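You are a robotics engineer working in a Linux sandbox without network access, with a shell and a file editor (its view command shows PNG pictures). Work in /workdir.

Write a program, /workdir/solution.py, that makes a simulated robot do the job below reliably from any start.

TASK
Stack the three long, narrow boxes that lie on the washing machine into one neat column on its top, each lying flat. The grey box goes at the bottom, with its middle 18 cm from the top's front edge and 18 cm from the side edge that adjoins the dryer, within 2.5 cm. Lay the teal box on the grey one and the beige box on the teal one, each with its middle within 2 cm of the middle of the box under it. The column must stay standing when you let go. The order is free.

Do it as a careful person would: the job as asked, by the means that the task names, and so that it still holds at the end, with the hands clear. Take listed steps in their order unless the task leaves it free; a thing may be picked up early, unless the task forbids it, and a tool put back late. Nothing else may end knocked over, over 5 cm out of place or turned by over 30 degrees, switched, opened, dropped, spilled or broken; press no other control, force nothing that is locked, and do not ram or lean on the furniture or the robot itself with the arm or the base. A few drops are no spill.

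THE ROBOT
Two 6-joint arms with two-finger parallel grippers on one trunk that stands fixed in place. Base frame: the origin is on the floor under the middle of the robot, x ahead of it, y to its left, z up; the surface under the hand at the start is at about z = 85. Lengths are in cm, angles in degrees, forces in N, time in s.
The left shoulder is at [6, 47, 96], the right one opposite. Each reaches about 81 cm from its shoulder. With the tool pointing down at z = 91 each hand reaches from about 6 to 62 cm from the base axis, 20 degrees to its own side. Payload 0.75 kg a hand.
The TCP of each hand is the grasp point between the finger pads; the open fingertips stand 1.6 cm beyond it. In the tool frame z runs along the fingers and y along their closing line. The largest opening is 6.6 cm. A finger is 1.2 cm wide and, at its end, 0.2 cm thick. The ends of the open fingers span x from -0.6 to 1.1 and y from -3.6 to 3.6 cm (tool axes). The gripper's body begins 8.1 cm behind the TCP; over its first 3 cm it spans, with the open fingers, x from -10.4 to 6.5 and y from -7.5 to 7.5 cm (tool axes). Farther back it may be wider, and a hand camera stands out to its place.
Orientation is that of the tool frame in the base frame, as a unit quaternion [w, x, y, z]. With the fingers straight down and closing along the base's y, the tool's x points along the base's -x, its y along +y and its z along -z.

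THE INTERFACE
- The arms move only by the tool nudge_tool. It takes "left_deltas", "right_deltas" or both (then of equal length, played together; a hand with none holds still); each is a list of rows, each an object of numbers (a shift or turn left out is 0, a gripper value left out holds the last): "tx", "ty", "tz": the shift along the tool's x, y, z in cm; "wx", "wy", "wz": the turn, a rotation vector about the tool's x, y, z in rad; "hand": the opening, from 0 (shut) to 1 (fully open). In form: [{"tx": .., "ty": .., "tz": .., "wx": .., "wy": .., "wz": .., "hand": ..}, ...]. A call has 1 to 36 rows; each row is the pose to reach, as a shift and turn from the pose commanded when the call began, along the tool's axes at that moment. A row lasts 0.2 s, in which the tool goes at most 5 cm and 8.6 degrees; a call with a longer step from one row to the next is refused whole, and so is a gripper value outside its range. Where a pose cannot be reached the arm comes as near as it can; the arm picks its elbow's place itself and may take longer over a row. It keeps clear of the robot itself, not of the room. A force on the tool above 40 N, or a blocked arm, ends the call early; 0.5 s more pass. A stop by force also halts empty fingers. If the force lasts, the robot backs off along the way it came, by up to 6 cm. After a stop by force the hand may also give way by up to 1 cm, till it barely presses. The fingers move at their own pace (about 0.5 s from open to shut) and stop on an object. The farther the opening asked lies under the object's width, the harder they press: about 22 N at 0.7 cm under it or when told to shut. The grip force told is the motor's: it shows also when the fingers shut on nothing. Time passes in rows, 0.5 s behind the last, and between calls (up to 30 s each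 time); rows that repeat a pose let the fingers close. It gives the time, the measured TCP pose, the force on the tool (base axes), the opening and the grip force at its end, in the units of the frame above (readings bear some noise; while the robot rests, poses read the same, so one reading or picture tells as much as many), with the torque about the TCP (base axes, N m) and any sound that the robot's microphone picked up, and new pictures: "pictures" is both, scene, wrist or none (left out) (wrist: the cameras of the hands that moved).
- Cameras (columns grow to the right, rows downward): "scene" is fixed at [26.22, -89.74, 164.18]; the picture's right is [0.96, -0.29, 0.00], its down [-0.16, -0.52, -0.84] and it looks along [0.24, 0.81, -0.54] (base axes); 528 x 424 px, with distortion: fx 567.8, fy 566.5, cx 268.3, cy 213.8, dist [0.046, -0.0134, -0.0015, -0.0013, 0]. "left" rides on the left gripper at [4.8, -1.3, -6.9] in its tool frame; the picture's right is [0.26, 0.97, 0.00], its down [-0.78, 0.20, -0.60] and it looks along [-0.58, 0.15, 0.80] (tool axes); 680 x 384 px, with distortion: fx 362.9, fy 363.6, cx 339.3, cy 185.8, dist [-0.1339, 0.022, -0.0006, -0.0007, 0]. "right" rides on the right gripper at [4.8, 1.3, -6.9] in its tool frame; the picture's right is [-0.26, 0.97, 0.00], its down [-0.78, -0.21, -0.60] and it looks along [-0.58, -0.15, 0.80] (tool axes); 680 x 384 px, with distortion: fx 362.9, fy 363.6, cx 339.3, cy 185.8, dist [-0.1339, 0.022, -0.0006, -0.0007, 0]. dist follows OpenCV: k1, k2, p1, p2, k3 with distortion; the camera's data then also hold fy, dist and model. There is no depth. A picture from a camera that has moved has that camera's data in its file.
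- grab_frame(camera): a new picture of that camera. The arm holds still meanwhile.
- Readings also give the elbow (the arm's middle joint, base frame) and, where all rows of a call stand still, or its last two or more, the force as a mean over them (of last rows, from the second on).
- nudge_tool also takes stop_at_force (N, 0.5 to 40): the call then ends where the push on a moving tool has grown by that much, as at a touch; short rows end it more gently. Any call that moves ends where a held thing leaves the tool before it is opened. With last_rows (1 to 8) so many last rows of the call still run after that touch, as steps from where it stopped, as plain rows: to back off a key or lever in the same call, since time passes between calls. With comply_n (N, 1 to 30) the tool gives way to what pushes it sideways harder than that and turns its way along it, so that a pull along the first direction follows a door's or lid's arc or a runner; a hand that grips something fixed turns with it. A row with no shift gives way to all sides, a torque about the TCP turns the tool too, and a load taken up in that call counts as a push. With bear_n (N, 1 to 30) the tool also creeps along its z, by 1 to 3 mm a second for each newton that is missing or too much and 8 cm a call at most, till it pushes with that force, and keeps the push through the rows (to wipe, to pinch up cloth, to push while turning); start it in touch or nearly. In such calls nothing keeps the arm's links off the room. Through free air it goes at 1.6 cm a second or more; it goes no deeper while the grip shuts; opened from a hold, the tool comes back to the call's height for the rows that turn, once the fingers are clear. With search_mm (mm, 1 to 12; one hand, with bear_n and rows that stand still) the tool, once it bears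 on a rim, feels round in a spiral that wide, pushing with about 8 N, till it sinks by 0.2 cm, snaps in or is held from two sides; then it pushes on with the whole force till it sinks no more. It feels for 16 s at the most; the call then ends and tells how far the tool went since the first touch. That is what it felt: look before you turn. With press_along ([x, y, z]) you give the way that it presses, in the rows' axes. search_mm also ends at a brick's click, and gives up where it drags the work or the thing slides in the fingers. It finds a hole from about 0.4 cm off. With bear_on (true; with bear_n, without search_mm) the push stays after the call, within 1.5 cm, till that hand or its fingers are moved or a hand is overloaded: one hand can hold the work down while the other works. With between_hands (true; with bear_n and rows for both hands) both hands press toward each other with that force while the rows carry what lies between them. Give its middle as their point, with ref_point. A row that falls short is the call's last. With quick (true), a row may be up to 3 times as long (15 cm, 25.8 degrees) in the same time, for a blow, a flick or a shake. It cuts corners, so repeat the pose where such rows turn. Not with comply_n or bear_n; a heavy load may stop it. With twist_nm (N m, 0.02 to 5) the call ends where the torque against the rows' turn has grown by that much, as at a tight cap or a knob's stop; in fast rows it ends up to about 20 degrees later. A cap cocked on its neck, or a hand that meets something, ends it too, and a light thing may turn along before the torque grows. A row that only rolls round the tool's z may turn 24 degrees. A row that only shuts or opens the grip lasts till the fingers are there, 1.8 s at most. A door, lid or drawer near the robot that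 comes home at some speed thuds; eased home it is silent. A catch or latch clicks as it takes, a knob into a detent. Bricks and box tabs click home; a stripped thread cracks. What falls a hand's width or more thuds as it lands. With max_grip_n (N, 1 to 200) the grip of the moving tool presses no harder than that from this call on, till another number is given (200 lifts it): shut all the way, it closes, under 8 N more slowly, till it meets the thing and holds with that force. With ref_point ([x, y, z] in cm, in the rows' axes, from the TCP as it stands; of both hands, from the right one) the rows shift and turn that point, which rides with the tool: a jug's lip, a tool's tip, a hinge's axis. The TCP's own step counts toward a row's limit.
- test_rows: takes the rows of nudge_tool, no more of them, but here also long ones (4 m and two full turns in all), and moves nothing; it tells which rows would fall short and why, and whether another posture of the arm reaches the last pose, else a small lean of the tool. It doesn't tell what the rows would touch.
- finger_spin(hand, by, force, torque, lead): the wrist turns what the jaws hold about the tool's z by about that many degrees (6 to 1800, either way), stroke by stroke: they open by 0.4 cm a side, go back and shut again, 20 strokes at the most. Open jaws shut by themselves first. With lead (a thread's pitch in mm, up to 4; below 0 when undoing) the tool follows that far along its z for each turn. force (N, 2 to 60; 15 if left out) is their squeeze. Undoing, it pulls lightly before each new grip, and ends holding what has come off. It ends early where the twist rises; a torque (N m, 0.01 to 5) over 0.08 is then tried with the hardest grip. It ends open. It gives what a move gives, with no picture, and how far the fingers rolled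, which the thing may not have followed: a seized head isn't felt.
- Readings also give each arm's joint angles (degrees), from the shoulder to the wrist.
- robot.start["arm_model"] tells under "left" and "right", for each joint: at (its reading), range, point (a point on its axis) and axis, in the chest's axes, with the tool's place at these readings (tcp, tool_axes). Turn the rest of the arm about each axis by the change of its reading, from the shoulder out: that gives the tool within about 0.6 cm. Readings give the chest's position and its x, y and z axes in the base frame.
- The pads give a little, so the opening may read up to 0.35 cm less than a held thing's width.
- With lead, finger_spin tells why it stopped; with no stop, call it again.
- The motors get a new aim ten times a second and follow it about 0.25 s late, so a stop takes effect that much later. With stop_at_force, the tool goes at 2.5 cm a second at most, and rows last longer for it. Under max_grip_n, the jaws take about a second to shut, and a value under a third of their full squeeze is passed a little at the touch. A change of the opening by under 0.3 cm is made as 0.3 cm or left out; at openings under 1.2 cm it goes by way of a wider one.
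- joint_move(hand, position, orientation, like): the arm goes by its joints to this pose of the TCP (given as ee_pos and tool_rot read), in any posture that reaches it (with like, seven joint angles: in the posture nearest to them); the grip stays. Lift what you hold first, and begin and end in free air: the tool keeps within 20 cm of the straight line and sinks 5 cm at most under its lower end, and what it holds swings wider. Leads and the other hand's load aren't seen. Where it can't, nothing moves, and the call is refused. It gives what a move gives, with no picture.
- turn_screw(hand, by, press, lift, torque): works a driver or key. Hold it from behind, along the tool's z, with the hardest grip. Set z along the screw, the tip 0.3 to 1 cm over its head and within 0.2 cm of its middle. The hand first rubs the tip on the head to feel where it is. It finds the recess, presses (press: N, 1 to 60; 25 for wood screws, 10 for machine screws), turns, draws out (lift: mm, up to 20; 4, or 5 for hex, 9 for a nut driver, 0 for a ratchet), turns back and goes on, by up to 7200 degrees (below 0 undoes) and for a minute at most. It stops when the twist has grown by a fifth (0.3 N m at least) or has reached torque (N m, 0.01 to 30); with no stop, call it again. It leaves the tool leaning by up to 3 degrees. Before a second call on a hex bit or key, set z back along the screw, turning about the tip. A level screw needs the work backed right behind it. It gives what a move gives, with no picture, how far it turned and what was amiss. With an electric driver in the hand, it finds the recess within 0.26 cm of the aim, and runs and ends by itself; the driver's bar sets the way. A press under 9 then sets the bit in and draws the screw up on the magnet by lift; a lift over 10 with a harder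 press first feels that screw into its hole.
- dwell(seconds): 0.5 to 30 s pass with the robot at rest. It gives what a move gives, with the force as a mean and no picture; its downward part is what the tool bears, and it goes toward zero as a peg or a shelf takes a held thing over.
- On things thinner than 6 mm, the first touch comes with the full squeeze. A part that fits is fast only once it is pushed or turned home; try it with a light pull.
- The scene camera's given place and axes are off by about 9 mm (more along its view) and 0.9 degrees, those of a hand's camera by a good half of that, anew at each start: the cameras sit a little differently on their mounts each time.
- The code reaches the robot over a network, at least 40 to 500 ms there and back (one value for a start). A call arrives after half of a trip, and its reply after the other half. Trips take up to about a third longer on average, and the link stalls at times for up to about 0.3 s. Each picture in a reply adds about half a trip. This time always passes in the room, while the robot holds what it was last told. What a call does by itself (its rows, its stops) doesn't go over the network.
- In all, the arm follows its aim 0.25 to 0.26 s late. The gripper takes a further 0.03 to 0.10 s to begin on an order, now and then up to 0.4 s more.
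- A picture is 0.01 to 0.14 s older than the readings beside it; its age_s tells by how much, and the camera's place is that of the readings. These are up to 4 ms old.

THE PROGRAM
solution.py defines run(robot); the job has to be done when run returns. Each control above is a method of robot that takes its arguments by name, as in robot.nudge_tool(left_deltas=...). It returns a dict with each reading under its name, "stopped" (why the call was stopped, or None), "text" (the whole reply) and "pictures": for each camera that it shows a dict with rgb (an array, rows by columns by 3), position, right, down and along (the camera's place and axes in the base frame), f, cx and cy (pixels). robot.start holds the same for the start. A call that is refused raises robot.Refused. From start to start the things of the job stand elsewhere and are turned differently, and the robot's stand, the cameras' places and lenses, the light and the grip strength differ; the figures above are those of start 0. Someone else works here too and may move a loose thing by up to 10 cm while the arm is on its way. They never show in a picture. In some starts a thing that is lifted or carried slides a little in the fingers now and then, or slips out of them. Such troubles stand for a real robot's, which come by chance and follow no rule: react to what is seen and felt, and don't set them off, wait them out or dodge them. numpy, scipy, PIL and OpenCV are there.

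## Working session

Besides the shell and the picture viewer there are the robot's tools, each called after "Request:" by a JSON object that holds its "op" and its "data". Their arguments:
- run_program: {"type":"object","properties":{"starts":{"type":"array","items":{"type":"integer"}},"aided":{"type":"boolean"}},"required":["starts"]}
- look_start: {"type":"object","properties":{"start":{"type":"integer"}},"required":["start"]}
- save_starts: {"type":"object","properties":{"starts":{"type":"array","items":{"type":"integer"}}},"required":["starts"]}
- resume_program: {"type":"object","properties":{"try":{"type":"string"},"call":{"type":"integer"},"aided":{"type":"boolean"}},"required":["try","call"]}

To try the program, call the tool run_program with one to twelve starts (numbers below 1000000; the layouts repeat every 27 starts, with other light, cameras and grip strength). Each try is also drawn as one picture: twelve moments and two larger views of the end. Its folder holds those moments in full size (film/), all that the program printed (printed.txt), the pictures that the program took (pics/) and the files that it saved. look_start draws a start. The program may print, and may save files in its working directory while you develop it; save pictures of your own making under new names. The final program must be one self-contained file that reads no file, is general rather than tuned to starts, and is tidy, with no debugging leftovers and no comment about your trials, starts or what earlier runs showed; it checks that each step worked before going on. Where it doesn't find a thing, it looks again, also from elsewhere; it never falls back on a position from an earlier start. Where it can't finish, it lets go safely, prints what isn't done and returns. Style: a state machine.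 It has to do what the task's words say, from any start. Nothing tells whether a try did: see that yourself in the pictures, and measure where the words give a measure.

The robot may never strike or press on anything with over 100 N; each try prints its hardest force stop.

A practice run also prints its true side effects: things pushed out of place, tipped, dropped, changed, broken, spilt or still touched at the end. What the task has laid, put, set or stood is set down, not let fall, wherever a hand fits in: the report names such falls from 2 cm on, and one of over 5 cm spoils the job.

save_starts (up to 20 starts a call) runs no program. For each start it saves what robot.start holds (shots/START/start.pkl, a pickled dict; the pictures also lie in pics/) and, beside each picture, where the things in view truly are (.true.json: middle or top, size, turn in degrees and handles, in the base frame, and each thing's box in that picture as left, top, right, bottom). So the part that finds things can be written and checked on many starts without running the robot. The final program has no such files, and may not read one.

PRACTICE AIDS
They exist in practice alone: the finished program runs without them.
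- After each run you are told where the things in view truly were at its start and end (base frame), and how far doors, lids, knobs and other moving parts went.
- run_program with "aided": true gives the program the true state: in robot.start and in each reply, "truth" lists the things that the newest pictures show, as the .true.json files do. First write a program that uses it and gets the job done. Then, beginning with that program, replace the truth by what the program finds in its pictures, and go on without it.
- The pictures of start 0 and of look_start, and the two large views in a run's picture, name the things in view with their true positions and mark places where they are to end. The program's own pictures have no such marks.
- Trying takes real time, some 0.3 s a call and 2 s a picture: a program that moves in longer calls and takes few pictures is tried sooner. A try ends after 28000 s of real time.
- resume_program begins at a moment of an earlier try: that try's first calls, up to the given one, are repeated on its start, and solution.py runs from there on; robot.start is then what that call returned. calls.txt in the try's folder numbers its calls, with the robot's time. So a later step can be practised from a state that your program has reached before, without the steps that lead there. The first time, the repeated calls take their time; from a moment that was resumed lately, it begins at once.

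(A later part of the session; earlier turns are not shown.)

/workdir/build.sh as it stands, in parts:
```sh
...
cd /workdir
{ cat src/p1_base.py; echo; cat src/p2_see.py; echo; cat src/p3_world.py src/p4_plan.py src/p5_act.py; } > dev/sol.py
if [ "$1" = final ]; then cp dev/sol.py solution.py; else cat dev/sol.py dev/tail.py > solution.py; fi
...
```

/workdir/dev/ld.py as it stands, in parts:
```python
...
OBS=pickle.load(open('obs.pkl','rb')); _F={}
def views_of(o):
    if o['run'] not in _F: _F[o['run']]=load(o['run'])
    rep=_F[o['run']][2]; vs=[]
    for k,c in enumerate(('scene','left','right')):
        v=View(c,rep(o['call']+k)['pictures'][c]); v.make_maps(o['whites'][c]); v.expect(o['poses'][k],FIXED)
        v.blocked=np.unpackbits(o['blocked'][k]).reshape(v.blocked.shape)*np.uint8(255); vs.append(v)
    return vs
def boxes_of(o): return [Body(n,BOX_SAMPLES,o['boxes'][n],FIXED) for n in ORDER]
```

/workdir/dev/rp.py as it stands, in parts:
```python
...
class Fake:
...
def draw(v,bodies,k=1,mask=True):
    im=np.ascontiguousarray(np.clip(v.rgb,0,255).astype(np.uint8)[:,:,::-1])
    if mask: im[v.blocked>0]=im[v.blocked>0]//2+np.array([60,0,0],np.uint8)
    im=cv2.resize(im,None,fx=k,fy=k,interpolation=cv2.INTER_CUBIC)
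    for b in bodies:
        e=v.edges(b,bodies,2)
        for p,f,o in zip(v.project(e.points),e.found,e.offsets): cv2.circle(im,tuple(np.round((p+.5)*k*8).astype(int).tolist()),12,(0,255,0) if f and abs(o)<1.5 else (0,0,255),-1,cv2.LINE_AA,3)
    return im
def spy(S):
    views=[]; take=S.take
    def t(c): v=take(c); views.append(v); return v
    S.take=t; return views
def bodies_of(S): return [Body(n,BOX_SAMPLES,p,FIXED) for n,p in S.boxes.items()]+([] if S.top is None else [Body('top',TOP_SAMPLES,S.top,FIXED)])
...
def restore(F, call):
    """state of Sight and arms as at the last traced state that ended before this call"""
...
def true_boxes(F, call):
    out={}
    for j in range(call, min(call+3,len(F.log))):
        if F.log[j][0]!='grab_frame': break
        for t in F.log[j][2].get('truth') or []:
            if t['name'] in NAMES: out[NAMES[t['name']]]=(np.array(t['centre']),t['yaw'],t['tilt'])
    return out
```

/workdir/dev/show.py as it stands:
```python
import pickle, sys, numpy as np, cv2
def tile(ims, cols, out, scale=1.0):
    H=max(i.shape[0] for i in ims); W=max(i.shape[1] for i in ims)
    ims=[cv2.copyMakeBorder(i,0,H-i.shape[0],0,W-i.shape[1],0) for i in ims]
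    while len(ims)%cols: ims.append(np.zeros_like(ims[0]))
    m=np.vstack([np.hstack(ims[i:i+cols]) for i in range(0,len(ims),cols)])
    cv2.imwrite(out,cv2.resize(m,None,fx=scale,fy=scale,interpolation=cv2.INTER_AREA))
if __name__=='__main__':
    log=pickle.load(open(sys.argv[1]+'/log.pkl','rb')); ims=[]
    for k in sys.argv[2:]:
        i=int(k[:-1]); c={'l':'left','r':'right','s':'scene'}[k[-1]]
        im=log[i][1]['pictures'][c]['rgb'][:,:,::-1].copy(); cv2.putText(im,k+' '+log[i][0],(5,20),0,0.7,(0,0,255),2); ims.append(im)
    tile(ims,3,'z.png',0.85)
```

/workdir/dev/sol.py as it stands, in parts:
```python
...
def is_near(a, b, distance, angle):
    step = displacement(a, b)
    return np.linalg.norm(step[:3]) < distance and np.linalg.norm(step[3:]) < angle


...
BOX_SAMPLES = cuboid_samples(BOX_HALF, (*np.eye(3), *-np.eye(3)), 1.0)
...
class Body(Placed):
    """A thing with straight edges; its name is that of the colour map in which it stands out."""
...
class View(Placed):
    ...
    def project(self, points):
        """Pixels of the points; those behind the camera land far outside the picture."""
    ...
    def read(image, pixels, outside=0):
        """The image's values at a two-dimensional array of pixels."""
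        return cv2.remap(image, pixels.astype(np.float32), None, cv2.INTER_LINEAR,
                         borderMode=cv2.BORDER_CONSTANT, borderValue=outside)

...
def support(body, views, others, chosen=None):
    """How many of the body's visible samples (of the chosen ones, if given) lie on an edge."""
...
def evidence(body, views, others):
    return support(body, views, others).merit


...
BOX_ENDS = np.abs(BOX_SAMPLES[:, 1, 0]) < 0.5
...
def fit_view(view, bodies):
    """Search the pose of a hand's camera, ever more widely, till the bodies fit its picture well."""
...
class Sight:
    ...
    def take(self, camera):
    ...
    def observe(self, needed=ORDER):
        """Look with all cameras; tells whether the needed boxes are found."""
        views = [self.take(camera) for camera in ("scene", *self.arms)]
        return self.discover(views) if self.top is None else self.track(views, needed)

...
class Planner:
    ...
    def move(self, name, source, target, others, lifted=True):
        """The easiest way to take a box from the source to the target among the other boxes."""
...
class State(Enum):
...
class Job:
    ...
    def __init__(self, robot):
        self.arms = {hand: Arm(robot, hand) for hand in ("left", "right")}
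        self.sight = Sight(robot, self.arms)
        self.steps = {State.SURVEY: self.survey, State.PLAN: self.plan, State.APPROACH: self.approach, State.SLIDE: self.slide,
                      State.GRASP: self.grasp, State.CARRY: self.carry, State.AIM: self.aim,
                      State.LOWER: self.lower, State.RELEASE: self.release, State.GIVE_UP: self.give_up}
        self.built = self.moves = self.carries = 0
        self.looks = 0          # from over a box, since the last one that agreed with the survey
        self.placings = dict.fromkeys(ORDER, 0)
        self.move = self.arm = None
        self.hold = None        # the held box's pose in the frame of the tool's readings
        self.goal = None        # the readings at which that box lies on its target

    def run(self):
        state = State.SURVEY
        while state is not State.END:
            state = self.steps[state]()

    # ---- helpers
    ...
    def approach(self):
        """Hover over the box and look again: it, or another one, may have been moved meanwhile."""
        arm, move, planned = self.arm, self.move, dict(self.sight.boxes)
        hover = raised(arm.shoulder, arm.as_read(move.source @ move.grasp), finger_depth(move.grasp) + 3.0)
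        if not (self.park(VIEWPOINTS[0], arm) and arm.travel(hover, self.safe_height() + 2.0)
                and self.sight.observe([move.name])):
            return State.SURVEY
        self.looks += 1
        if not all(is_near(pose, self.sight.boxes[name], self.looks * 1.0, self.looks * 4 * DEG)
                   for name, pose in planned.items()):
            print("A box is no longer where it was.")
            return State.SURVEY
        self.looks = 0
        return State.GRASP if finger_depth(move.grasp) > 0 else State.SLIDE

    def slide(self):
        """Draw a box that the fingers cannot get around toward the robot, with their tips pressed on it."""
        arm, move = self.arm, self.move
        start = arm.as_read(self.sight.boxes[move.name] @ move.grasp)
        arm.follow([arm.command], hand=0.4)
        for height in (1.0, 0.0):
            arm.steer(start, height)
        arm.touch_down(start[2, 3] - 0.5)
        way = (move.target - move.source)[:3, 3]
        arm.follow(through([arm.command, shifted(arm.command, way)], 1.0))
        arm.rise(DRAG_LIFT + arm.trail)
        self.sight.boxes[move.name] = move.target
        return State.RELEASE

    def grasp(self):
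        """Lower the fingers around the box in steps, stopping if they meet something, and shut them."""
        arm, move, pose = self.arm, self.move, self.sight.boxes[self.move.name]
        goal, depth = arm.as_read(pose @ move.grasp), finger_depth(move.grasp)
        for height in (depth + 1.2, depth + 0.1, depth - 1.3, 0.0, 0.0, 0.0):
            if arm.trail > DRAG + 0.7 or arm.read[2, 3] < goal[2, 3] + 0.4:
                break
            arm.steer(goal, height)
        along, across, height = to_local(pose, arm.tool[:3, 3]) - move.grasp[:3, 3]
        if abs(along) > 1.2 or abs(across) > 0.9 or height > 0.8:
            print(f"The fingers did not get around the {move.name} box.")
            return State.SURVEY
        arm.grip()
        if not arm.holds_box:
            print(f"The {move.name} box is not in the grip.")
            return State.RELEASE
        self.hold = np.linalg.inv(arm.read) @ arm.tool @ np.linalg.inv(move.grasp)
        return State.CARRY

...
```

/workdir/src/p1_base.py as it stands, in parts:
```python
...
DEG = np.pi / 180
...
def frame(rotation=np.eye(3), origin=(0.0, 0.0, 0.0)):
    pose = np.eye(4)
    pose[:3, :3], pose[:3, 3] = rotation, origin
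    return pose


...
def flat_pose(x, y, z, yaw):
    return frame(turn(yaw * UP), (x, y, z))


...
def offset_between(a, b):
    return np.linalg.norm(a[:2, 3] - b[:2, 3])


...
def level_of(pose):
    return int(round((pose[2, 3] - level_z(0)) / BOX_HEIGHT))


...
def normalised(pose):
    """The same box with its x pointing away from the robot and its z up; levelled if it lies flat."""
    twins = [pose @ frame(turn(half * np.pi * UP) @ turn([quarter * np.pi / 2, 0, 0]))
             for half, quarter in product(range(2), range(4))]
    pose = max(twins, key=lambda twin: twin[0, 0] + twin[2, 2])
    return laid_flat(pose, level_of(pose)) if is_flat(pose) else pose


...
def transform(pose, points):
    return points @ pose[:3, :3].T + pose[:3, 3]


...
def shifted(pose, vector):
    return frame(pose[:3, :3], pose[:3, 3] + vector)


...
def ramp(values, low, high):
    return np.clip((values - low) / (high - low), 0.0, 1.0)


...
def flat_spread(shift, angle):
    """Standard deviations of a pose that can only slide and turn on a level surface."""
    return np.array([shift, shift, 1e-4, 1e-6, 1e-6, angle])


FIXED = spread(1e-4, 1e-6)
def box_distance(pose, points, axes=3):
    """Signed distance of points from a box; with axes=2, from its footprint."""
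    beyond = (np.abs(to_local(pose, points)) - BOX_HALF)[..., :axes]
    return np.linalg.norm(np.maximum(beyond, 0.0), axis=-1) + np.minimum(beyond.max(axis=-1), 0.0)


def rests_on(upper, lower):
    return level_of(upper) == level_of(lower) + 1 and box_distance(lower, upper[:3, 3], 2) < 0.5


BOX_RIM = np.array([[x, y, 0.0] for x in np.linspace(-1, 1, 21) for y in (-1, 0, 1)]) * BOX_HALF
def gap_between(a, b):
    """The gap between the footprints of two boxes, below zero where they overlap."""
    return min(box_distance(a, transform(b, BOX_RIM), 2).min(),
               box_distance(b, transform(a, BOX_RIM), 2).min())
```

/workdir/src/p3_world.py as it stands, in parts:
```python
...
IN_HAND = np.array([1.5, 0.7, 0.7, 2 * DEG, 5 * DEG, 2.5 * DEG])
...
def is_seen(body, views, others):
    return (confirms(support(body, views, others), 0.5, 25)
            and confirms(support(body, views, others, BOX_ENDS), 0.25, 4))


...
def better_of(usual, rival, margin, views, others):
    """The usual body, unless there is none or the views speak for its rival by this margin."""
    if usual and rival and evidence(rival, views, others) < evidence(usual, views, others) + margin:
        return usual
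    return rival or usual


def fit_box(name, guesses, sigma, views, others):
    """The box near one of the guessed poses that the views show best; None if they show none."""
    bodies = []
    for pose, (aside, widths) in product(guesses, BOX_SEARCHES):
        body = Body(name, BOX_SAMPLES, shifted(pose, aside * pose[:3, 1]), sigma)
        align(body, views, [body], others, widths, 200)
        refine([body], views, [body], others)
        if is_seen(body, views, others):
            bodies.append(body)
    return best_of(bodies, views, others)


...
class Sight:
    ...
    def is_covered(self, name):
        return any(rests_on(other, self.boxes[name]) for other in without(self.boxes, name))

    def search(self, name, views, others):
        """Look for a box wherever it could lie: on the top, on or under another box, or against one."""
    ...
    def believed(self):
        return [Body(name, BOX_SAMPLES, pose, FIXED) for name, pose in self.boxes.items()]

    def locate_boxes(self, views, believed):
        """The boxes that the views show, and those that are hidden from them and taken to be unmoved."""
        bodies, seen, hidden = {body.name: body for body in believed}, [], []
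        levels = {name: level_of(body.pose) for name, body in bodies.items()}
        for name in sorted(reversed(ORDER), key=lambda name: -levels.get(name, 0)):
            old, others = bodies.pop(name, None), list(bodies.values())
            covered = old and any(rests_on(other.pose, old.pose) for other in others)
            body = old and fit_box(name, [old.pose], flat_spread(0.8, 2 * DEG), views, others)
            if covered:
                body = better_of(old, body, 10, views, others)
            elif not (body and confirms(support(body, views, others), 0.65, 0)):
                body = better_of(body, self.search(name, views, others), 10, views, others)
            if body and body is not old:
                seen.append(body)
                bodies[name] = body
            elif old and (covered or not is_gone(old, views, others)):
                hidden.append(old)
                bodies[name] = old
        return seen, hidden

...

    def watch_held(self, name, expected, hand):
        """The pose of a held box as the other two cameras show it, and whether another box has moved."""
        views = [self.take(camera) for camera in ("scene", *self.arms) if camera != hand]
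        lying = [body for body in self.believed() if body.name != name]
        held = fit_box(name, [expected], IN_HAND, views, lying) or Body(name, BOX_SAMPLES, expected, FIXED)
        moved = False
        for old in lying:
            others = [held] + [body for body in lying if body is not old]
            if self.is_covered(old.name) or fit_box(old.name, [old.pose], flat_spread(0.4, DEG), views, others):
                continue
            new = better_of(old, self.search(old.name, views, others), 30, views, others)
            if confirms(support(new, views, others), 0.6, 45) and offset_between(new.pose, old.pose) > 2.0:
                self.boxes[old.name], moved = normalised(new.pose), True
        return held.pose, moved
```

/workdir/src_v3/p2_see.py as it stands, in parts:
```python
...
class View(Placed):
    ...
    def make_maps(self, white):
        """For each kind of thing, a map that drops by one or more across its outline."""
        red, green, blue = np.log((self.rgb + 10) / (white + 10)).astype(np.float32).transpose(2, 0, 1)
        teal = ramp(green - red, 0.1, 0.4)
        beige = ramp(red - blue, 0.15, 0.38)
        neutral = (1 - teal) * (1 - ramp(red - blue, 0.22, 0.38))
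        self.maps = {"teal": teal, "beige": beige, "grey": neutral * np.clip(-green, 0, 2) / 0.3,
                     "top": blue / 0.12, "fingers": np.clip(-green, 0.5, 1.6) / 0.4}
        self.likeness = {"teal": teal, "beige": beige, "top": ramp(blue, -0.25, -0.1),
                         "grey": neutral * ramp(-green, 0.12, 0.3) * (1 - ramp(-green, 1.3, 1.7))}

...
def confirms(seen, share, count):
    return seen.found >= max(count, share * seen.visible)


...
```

View /workdir/z.png

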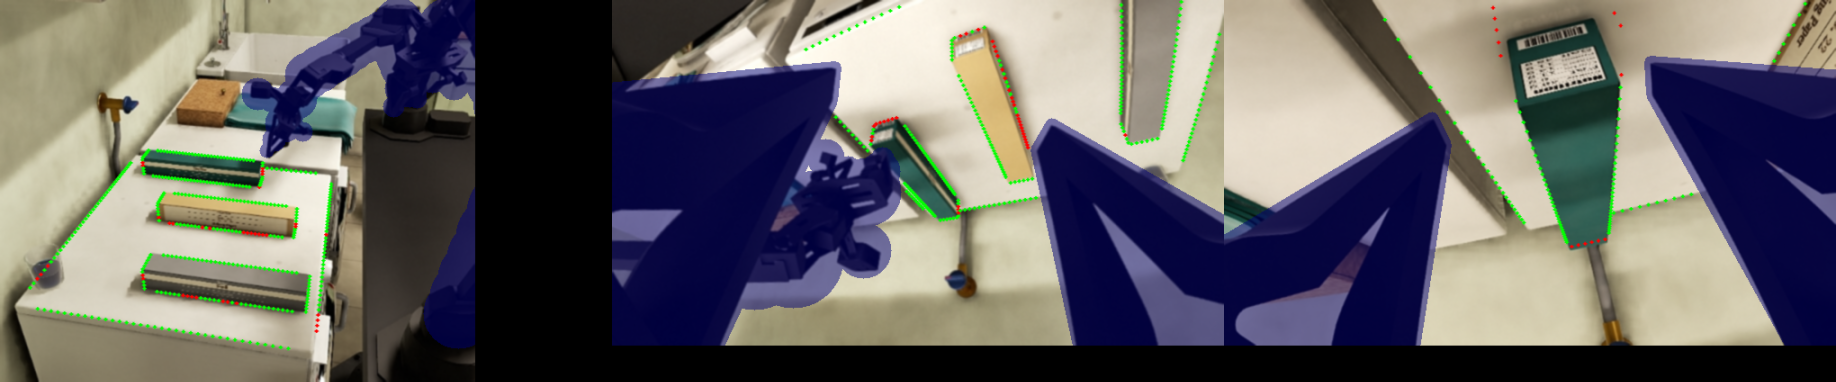

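```bash
cd /workdir/dev && cat > q1.py <<'E'
from rp import *
run,call=sys.argv[1].split(':'); call=int(call)
F=Fake('../runs/'+run); restore(F,call); S=F.sight; tb=true_boxes(F,call); print(tb); print({n:p[:3,3].round(1) for n,p in S.boxes.items()})
if len(sys.argv)>2: S.boxes={n:flat_pose(*t[0],t[1]*DEG) for n,t in tb.items()}
views=spy(S); ofit=sol.fit_box
def fb(name,guesses,sigma,v,o):
    b=ofit(name,guesses,sigma,v,o); print(name,len(guesses),b and (b.pose[:3,3].round(1),[tuple(support(b,[w],o)) for w in v],round(evidence(b,v,o)))); return b
sol.fit_box=fb
print(S.observe(),{n:p[:3,3].round(1) for n,p in S.boxes.items()})
tile([draw(v,bodies_of(S)) for v in views],3,'../z.png',0.9)
E
OMP_NUM_THREADS=1 python3 q1.py 014_start26:137 t
```

```text
{'grey': (array([44.6,  7.7, 87.5]), 0.0, 0), 'teal': (array([44.6, -1.1, 87.5]), 0.0, 0), 'beige': (array([44.4,  7.4, 92.5]), 0.0, 0)}
{'beige': array([44.5,  7.4, 92.5]), 'teal': array([44.6, -1.2, 87.5]), 'grey': array([44.4,  7.6, 87.5])}
beige 1 None
beige 4 (array([46.7,  2.9, 87.5]), [(42, 42), (0, 40), (30, 39)], 38)
teal 1 (array([44.6, -1.2, 87.5]), [(41, 49), (36, 45), (79, 86)], 139)
grey 1 (array([44.6,  7.7, 87.5]), [(80, 86), (47, 86), (15, 49)], 87)
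grey 7 (array([44.6,  7.7, 87.5]), [(80, 86), (46, 86), (14, 49)], 83)
True {'grey': array([44.5,  7.6, 87.5]), 'teal': array([44.5, -1.2, 87.5]), 'beige': array([46.8,  2.9, 87.5])}
```

View /workdir/z.png

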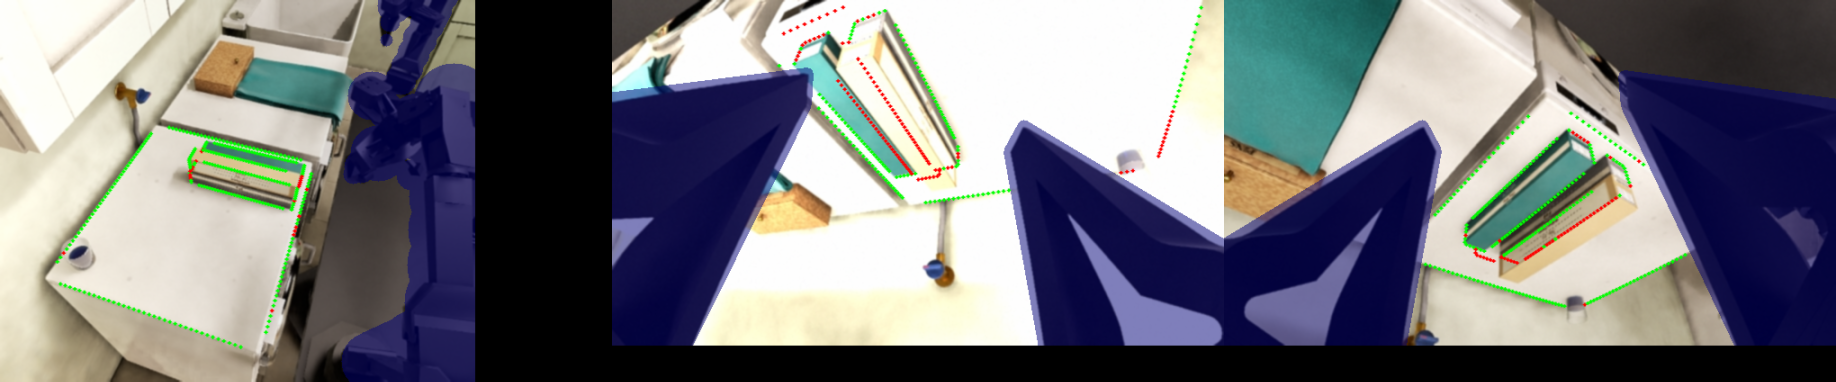

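```bash
cd /workdir/dev && cat ld.py s1.py mk.py; cat > q2.py <<'E'
from rp import *
run,call=sys.argv[1].split(':'); call=int(call)
F=Fake('../runs/'+run); restore(F,call); S=F.sight; tb=true_boxes(F,call)
S.boxes={n:flat_pose(*t[0],t[1]*DEG) for n,t in tb.items()}
views=[S.take(c) for c in ('scene','left','right')]; B=bodies_of(S)
for v in views[1:]: fit_view(v,B)
print(S.whites)
for b in B: print(b.name,[(tuple(support(b,[v],B)),tuple(support(b,[v],B,BOX_ENDS)) if b.is_box else '') for v in views])
b=[b for b in B if b.name=='beige'][0]
for v in views:
    print(v.name,[v.read(v.rgb,v.project(transform(b.pose,np.array([[p]],float))))[0,0].round() for p in ([0,0,2.5],[8,2.5,1.5],[8,-2.5,1.5],[0,2.5,-2.3],[-15.5,0,2])])
ims=[]
for v in views:
    c=v.project(b.pose[:3,3][None])[0].astype(int); im=draw(v,B,3); x,y=max(c[0]-110,0)*3,max(c[1]-110,0)*3; ims.append(im[y:y+660,x:x+660])
tile(ims,3,'../z.png',0.9)
E
OMP_NUM_THREADS=1 python3 q2.py 014_start26:137
```

```text
from rp import *
OBS=pickle.load(open('obs.pkl','rb')); _F={}
def views_of(o):
    if o['run'] not in _F: _F[o['run']]=load(o['run'])
    rep=_F[o['run']][2]; vs=[]
    for k,c in enumerate(('scene','left','right')):
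        v=View(c,rep(o['call']+k)['pictures'][c]); v.make_maps(o['whites'][c]); v.expect(o['poses'][k],FIXED)
        v.blocked=np.unpackbits(o['blocked'][k]).reshape(v.blocked.shape)*np.uint8(255); vs.append(v)
    return vs
def boxes_of(o): return [Body(n,BOX_SAMPLES,o['boxes'][n],FIXED) for n in ORDER]
from ld import *
R=[]
for o in OBS:
    vs=views_of(o); B=boxes_of(o)
    for b in B:
        s=support(b,vs,B); cov=any(rests_on(c.pose,b.pose) for c in B); e=support(b,vs,B,BOX_ENDS)
        R.append((round(s.found/max(s.visible,1),2),round(e.found/max(e.visible,1),2),b.name,cov,os.path.basename(o['run']),o['call'],o['state'][0],[tuple(support(b,[v],B)) for v in vs]))
for n in ORDER:
    for cov in (0,1):
        a=[r[:2] for r in R if r[2]==n and r[3]==cov]
        if a: print(n,cov,len(a),np.percentile(a,[0,2,10,50],axis=0).T.round(2).tolist())
for r in sorted(r for r in R if not r[3])[:int(sys.argv[1])]: print(r)
"""cache of views with good camera poses and true box poses"""
from rp import *
from multiprocessing import Pool
sol.search_leaning=lambda *a: None
def one(run):
    F=Fake(run); out=[]; views=spy(F.sight)
    for call in F.looks:
        t=min((t for t in F.trace if t['call']>=call),key=lambda t:t['call'])
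        if t['state'] not in('SURVEY','APPROACH'): continue
        k=F.trace.index(t) if False else [i for i,u in enumerate(F.trace) if u is t][0]
        if t['state']=='APPROACH' and F.trace[k+1]['state']=='SURVEY' and '26' not in run: continue
        views.clear(); F.seek(call)
        if F.sight.top is None:
            if not F.sight.observe(): continue
            tb=true_boxes(F,call); off=np.mean([F.sight.boxes[n][:3,3]-tb[n][0] for n in tb],axis=0); c0=np.mean([tb[n][0] for n in tb],axis=0); yaw=np.mean([yaw_of(F.sight.boxes[n]) for n in tb]); truth=dict(tb)
        else:
            truth.update(true_boxes(F,call))
            F.sight.boxes={n:flat_pose(*(turn(yaw*UP)@(T[0]-c0)+c0+off)[:2],T[0][2],T[1]*DEG+yaw) for n,T in truth.items()}
            want=dict(F.sight.boxes)
            vs=[F.sight.take(c) for c in ('scene','left','right')]; B=F.sight.believed()
            for b in B: b.sigma=flat_spread(0.15,0.5*DEG)
            top=Body('top',TOP_SAMPLES,F.sight.top,FIXED); F.sight.settle(vs,B,[top]); F.sight.accept(vs[1:],B,[top])
        out.append(dict(run=run,call=call,state=t['state'],boxes=dict(F.sight.boxes),top=F.sight.top,whites=dict(F.sight.whites),poses=[v.pose for v in views],blocked=[np.packbits(v.blocked>0) for v in views]))
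    return out
if __name__=='__main__':
    runs=[r for a in sys.argv[1:] for r in sorted(glob.glob(f'../runs/{a}*'))]
    with Pool(2) as P: R=sum(P.map(one,runs,1),[])
    pickle.dump(R,open('obs.pkl','wb')); print(len(R))
{'scene': array([227.69124, 221.19965, 211.52637], dtype=float32), 'left': array([254.63702, 254.65244, 254.65358], dtype=float32), 'right': array([212.62363, 205.32874, 196.15193], dtype=float32)}
grey [((38, 42), (7, 11)), ((44, 48), (13, 17)), ((14, 15), (14, 15))]
teal [((41, 43), (10, 12)), ((38, 46), (10, 18)), ((78, 86), (17, 24))]
beige [((54, 86), (21, 24)), ((21, 86), (10, 24)), ((46, 86), (15, 24))]
top [((145, 152), ''), ((63, 87), ''), ((104, 106), '')]
scene [array([221., 198., 147.], dtype=float32), array([193., 181., 155.], dtype=float32), array([219., 195., 143.], dtype=float32), array([80., 65., 47.], dtype=float32), array([208., 197., 173.], dtype=float32)]
left [array([254., 254., 225.], dtype=float32), array([255., 254., 243.], dtype=float32), array([255., 254., 210.], dtype=float32), array([163., 142., 109.], dtype=float32), array([254., 254., 244.], dtype=float32)]
right [array([228., 202., 148.], dtype=float32), array([222., 194., 140.], dtype=float32), array([180., 166., 135.], dtype=float32), array([186., 166., 129.], dtype=float32), array([222., 204., 175.], dtype=float32)]
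```

View /workdir/z.png

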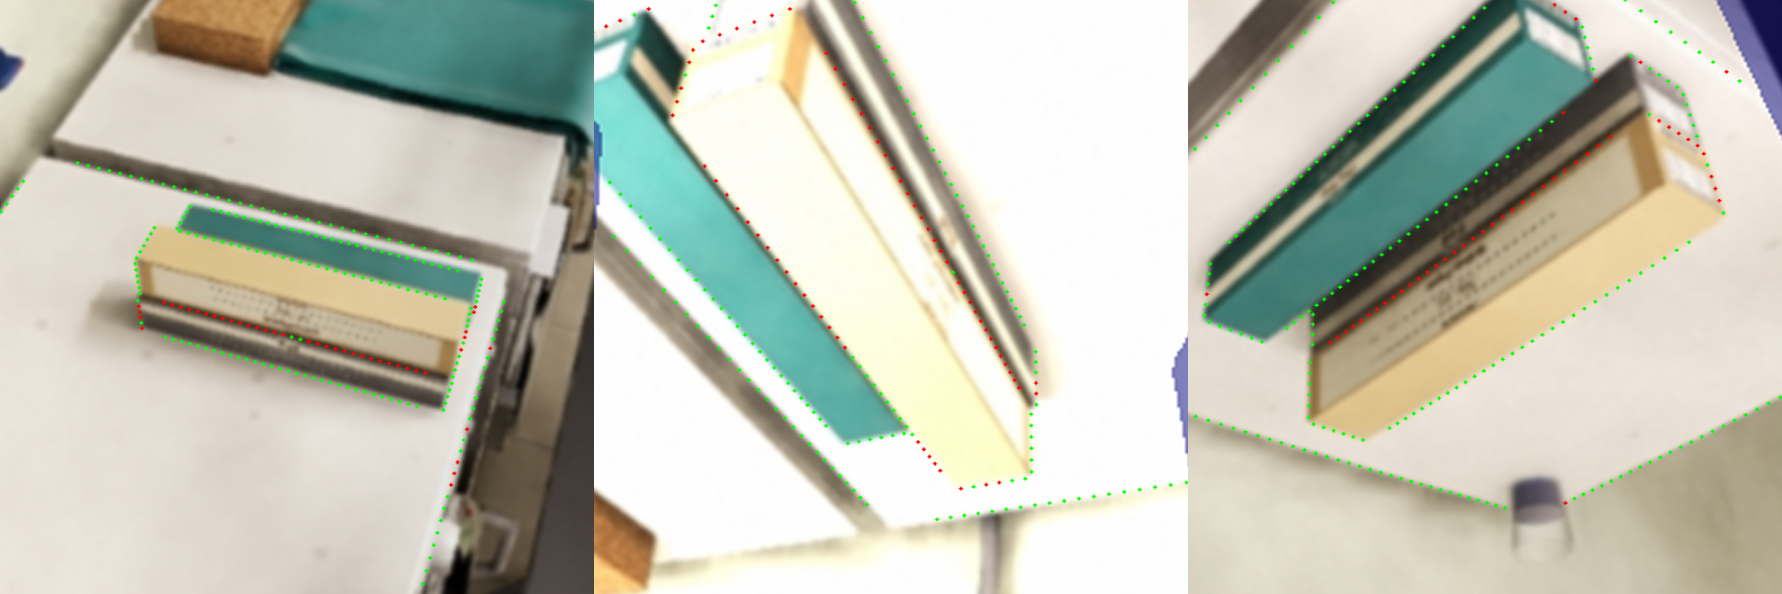

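```bash
cd /workdir/dev && cat > s2.py <<'E'
from ld import *
from multiprocessing import Pool
def maps(self, white, boost, cream, darkbeige):
    red, green, blue = np.log((self.rgb + 10) / (white + 10)).astype(np.float32).transpose(2, 0, 1)
    warmth=(red-blue)*(1+boost*ramp(self.rgb[...,0],246,254))
    teal = ramp(green - red, 0.1, 0.4)
    beige = ramp(warmth, 0.15, 0.38)
    neutral = (1 - teal) * (1 - ramp(red - blue, 0.22, 0.38))
    b=np.maximum(beige,cream*ramp(warmth,0.05,0.12)*ramp(green,-0.75,-0.45))
    self.maps = {"teal": teal, "beige": b.astype(np.float32), "grey": neutral * np.clip(-green, 0, 2) / 0.3,"top": blue / 0.12}
VAR=[(0,0,0),(2,0,0),(2,0.4,0),(2,0.6,0)]
def one(i):
    o=OBS[i]; vs=views_of(o); B=boxes_of(o); out=[]
    b=B[2]
    if any(rests_on(c.pose,b.pose) for c in B): return None
    rng=np.random.default_rng(i)
    ghosts=[]
    for v in vs:   # same look from one camera, other level
        ray=b.pose[:3,3]-v.pose[:3,3]
        for dz in (-5,5):
            if 87<b.pose[2,3]+dz<98: ghosts.append(shifted(b.pose,ray*dz/ray[2]))
    for c in B[:2]: ghosts+=[c.pose@frame(origin=(0,y,0)) for y in(-5,0,5)]
    ghosts=[g for g in ghosts if np.linalg.norm(g[:3,3]-b.pose[:3,3])>2]
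    for var in VAR:
        for v,c in zip(vs,('scene','left','right')): maps(v,o['whites'][c],*var)
        s=support(b,vs,B); gs=[support(Body('beige',BOX_SAMPLES,g,FIXED),vs,B) for g in ghosts]
        out.append((s.found/max(s.visible,1),max(g.found/max(g.visible,1) for g in gs),s.merit-max(g.merit for g in gs),level_of(b.pose)))
    return out
with Pool(2) as P: R=np.array([r for r in P.map(one,range(len(OBS))) if r])
for k,var in enumerate(VAR):
    for lv in (0,1):
        r=R[:,k][(R[:,k,3]>0)==lv]; print(var,lv,len(r),'true',np.percentile(r[:,0],[0,2,10,50]).round(2),'ghost',np.percentile(r[:,1],[50,90,100]).round(2),'margin',np.percentile(r[:,2],[0,2,10]).round())
E
OMP_NUM_THREADS=1 python3 s2.py
```

```text
(0, 0, 0) 0 264 true [0.   0.56 0.65 0.81] ghost [0.28 0.42 0.8 ] margin [-118.   29.   69.]
(0, 0, 0) 1 27 true [0.44 0.53 0.68 0.74] ghost [0.23 0.43 0.53] margin [-10.  40.  95.]
(2, 0, 0) 0 264 true [0.   0.57 0.67 0.81] ghost [0.28 0.42 0.8 ] margin [-118.   29.   72.]
(2, 0, 0) 1 27 true [0.54 0.58 0.67 0.74] ghost [0.23 0.43 0.53] margin [35. 61. 95.]
(2, 0.4, 0) 0 264 true [0.   0.61 0.7  0.83] ghost [0.36 0.72 0.95] margin [-118.   29.   59.]
(2, 0.4, 0) 1 27 true [0.57 0.6  0.68 0.78] ghost [0.25 0.43 0.53] margin [ 47.  70. 104.]
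(2, 0.6, 0) 0 264 true [0.   0.62 0.7  0.83] ghost [0.38 0.75 0.99] margin [-118.   23.   58.]
(2, 0.6, 0) 1 27 true [0.59 0.6  0.69 0.78] ghost [0.26 0.44 0.53] margin [ 55.  72. 106.]
```

```bash
cd /workdir && python3 - <<'E'
p='src/p2_see.py'; s=open(p).read()
s=s.replace("""        beige = ramp(red - blue, 0.15, 0.38)
""","""        overexposed = ramp(self.rgb[..., 0], 246, 254)      # there, little is left of a colour
        beige = ramp((red - blue) * (1 + 2 * overexposed), 0.15, 0.38)
""")
open(p,'w').write(s)
p='src/p1_base.py'; s=open(p).read()
s=s.replace('''               box_distance(b, transform(a, BOX_RIM), 2).min())
''','''               box_distance(b, transform(a, BOX_RIM), 2).min())


def cuts_through(a, b):
    return box_distance(a, transform(b, BOX_RIM)).min() < -1.2
''')
open(p,'w').write(s)
p='src/p3_world.py'; s=open(p).read()
s=s.replace("""        if is_seen(body, views, others):
            bodies.append(body)
    return best_of""","""        if is_seen(body, views, others) and not any(cuts_through(body.pose, other.pose) for other in others):
            bodies.append(body)
    return best_of""")
s=s.replace("body = better_of(body, self.search(name, views, others), 10, views, others)","body = better_of(body or old, self.search(name, views, others), 10, views, others)")
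old=s[s.index('    def watch_held'):]
new='''    def views_of(self, hand):
        """New views from the two cameras that see this hand at work."""
        return [self.take(camera) for camera in ("scene", *self.arms) if camera != hand]

    def has_moved(self, name, views, bodies):
        """Whether the views clearly show the box at another place, which is then kept."""
        old = Body(name, BOX_SAMPLES, self.boxes[name], FIXED)
        others = [body for body in bodies if body.name != name]
        if self.is_covered(name) or fit_box(name, [old.pose], flat_spread(0.4, DEG), views, others):
            return False
        new = better_of(old, self.search(name, views, others), 30, views, others)
        if offset_between(new.pose, old.pose) < 2.0 or not confirms(support(new, views, others), 0.6, 45):
            return False
        self.boxes[name] = normalised(new.pose)
        return True

    def watch_held(self, name, expected, hand):
        """The pose of a held box, and whether another box has moved."""
        views, lying = self.views_of(hand), [body for body in self.believed() if body.name != name]
        held = fit_box(name, [expected], IN_HAND, views, lying) or Body(name, BOX_SAMPLES, expected, FIXED)
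        return held.pose, any([self.has_moved(body.name, views, lying + [held]) for body in lying])


'''
s=s.replace(old,new)
open(p,'w').write(s)
E
grep -n "cuts_through" src/*.py
```

```text
src/p1_base.py:183:def cuts_through(a, b):
src/p3_world.py:41:        if is_seen(body, views, others) and not any(cuts_through(body.pose, other.pose) for other in others):
```

```bash
cd /workdir && python3 - <<'E'
p='src/p5_act.py'; s=open(p).read()
s=s.replace("""        self.steps = {State.SURVEY: self.survey, State.PLAN: self.plan, State.APPROACH: self.approach, State.SLIDE: self.slide,
                      State.GRASP: self.grasp, State.CARRY: self.carry, State.AIM: self.aim,
                      State.LOWER: self.lower, State.RELEASE: self.release, State.GIVE_UP: self.give_up}
        self.built = self.moves = self.carries = 0
        self.looks = 0          # from over a box, since the last one that agreed with the survey
""","""        self.steps = {
            State.SURVEY: self.survey,
            State.PLAN: self.plan,
            State.APPROACH: self.approach,
            State.SLIDE: self.slide,
            State.GRASP: self.grasp,
            State.CARRY: self.carry,
            State.AIM: self.aim,
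            State.LOWER: self.lower,
            State.RELEASE: self.release,
            State.GIVE_UP: self.give_up,
        }
        self.built = self.moves = self.carries = 0
        self.alarms = 0         # how often in a row a box seemed to have moved under the hand
""")
s=s.replace("""        self.looks += 1
        if not all(is_near(pose, self.sight.boxes[name], self.looks * 1.0, self.looks * 4 * DEG)
                   for name, pose in planned.items()):
            print("A box is no longer where it was.")
            return State.SURVEY
        self.looks = 0
        return""","""        slack = 1 + self.alarms
        if not all(is_near(pose, self.sight.boxes[name], slack, slack * 4 * DEG) for name, pose in planned.items()):
            print("A box is no longer where it was.")
            self.alarms += 1
            return State.SURVEY
        return""")
s=s.replace("""        self.sight.boxes[move.name] = move.target
        return State.RELEASE
""","""        self.sight.boxes[move.name], self.alarms = move.target, 0
        return State.RELEASE
""")
s=s.replace("""        self.hold = np.linalg.inv(arm.read) @ arm.tool @ np.linalg.inv(move.grasp)
        return""","""        if self.alarms < 3 and self.sight.has_moved(move.name, self.sight.views_of(move.hand), self.sight.believed()):
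            print(f"The {move.name} box is not gripped where it should be.")
            self.alarms += 1
            return State.RELEASE
        self.hold, self.alarms = np.linalg.inv(arm.read) @ arm.tool @ np.linalg.inv(move.grasp), 0
        return""")
open(p,'w').write(s)
E
./build.sh; awk 'length>116{print FILENAME": "FNR": "length}' dev/sol.py; cd dev; export OMP_NUM_THREADS=1; python3 q1.py 014_start26:137 t;  timeout 550 python3 all.py 011 012 014
```

```text
1447 solution.py
dev/sol.py: 1337: 118
{'grey': (array([44.6,  7.7, 87.5]), 0.0, 0), 'teal': (array([44.6, -1.1, 87.5]), 0.0, 0), 'beige': (array([44.4,  7.4, 92.5]), 0.0, 0)}
{'beige': array([44.5,  7.4, 92.5]), 'teal': array([44.6, -1.2, 87.5]), 'grey': array([44.4,  7.6, 87.5])}
beige 1 (array([44.4,  7.4, 92.5]), [(54, 86), (48, 86), (45, 86)], 69)
beige 6 (array([44.4,  7.4, 92.5]), [(54, 86), (49, 86), (45, 86)], 71)
teal 1 (array([44.6, -1.2, 87.5]), [(41, 42), (36, 46), (80, 86)], 145)
grey 1 (array([44.6,  7.6, 87.5]), [(39, 42), (44, 48), (15, 16)], 92)
True {'grey': array([44.6,  7.7, 87.5]), 'teal': array([44.6, -1.2, 87.5]), 'beige': array([44.3,  7.4, 92.5])}
011_start13 n9 med [-0.1 -0.4  0.   0.5] t2.4 [] sh0.86 [(0.75, 84, 'r'), (0.77, 84, 'l')]
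011_start14 n11 med [-0.  -0.2  0.  -0.5] t1.7 [] sh0.87 [(0.74, 67, 's'), (0.76, 67, 'r')]
011_start15 n15 med [ 0.3 -0.2  0.  -0.2] t1.8 [] sh0.89 [(0.69, 65, 'l'), (0.77, 88, 'l')]
011_start16 n15 med [ 0.2 -0.5  0.   0. ] t1.1 [] sh0.87 [(0.61, 47, 's'), (0.61, 55, 's')]
011_start17 n10 med [-0.2  0.6  0.   0.2] t1.8 [] sh0.86 [(0.66, 74, 's'), (0.72, 52, 's')]
011_start18 n9 med [0.5 0.1 0.  0. ] t1.6 [] sh0.88 [(0.61, 26, 'l'), (0.71, 69, 's')]
011_start19 n9 med [-0.3 -0.6  0.  -0.6] t1.3 [] sh0.92 [(0.8, 90, 'r'), (0.84, 28, 'l')]
011_start20 n9 med [ 0.3 -0.   0.  -0.4] t1.5 [] sh0.90 [(0.61, 69, 's'), (0.66, 87, 's')]
012_start13 n11 med [-0.1 -0.4  0.   0.7] t2.8 [] sh0.87 [(0.74, 96, 'r'), (0.78, 96, 'l')]
012_start20 n11 med [ 0.3 -0.   0.  -0.4] t1.7 [] sh0.92 [(0.6, 74, 's'), (0.66, 92, 's')]
014_start2 n13 med [0.4 0.1 0.  0. ] t2.2 [] sh0.88 [(0.76, 117, 's'), (0.77, 99, 's')]
014_start23 n17 med [ 0.3  0.3  0.  -1. ] t1.7 [] sh0.91 [(0.8, 142, 's'), (0.82, 164, 's')]
014_start24 n9 med [ 0.4  0.   0.  -0.3] t1.6 [] sh0.91 [(0.78, 68, 's'), (0.78, 72, 's')]
014_start25 n13 med [ 0.3 -0.3  0.  -0.5] t1.2 [] sh0.92 [(0.75, 74, 's'), (0.76, 70, 's')]
014_start26 n20 med [-0.3 -0.1  0.   0.2] t2.9 [] sh0.83 [(0.6, 114, 'l'), (0.62, 86, 'l')]
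```

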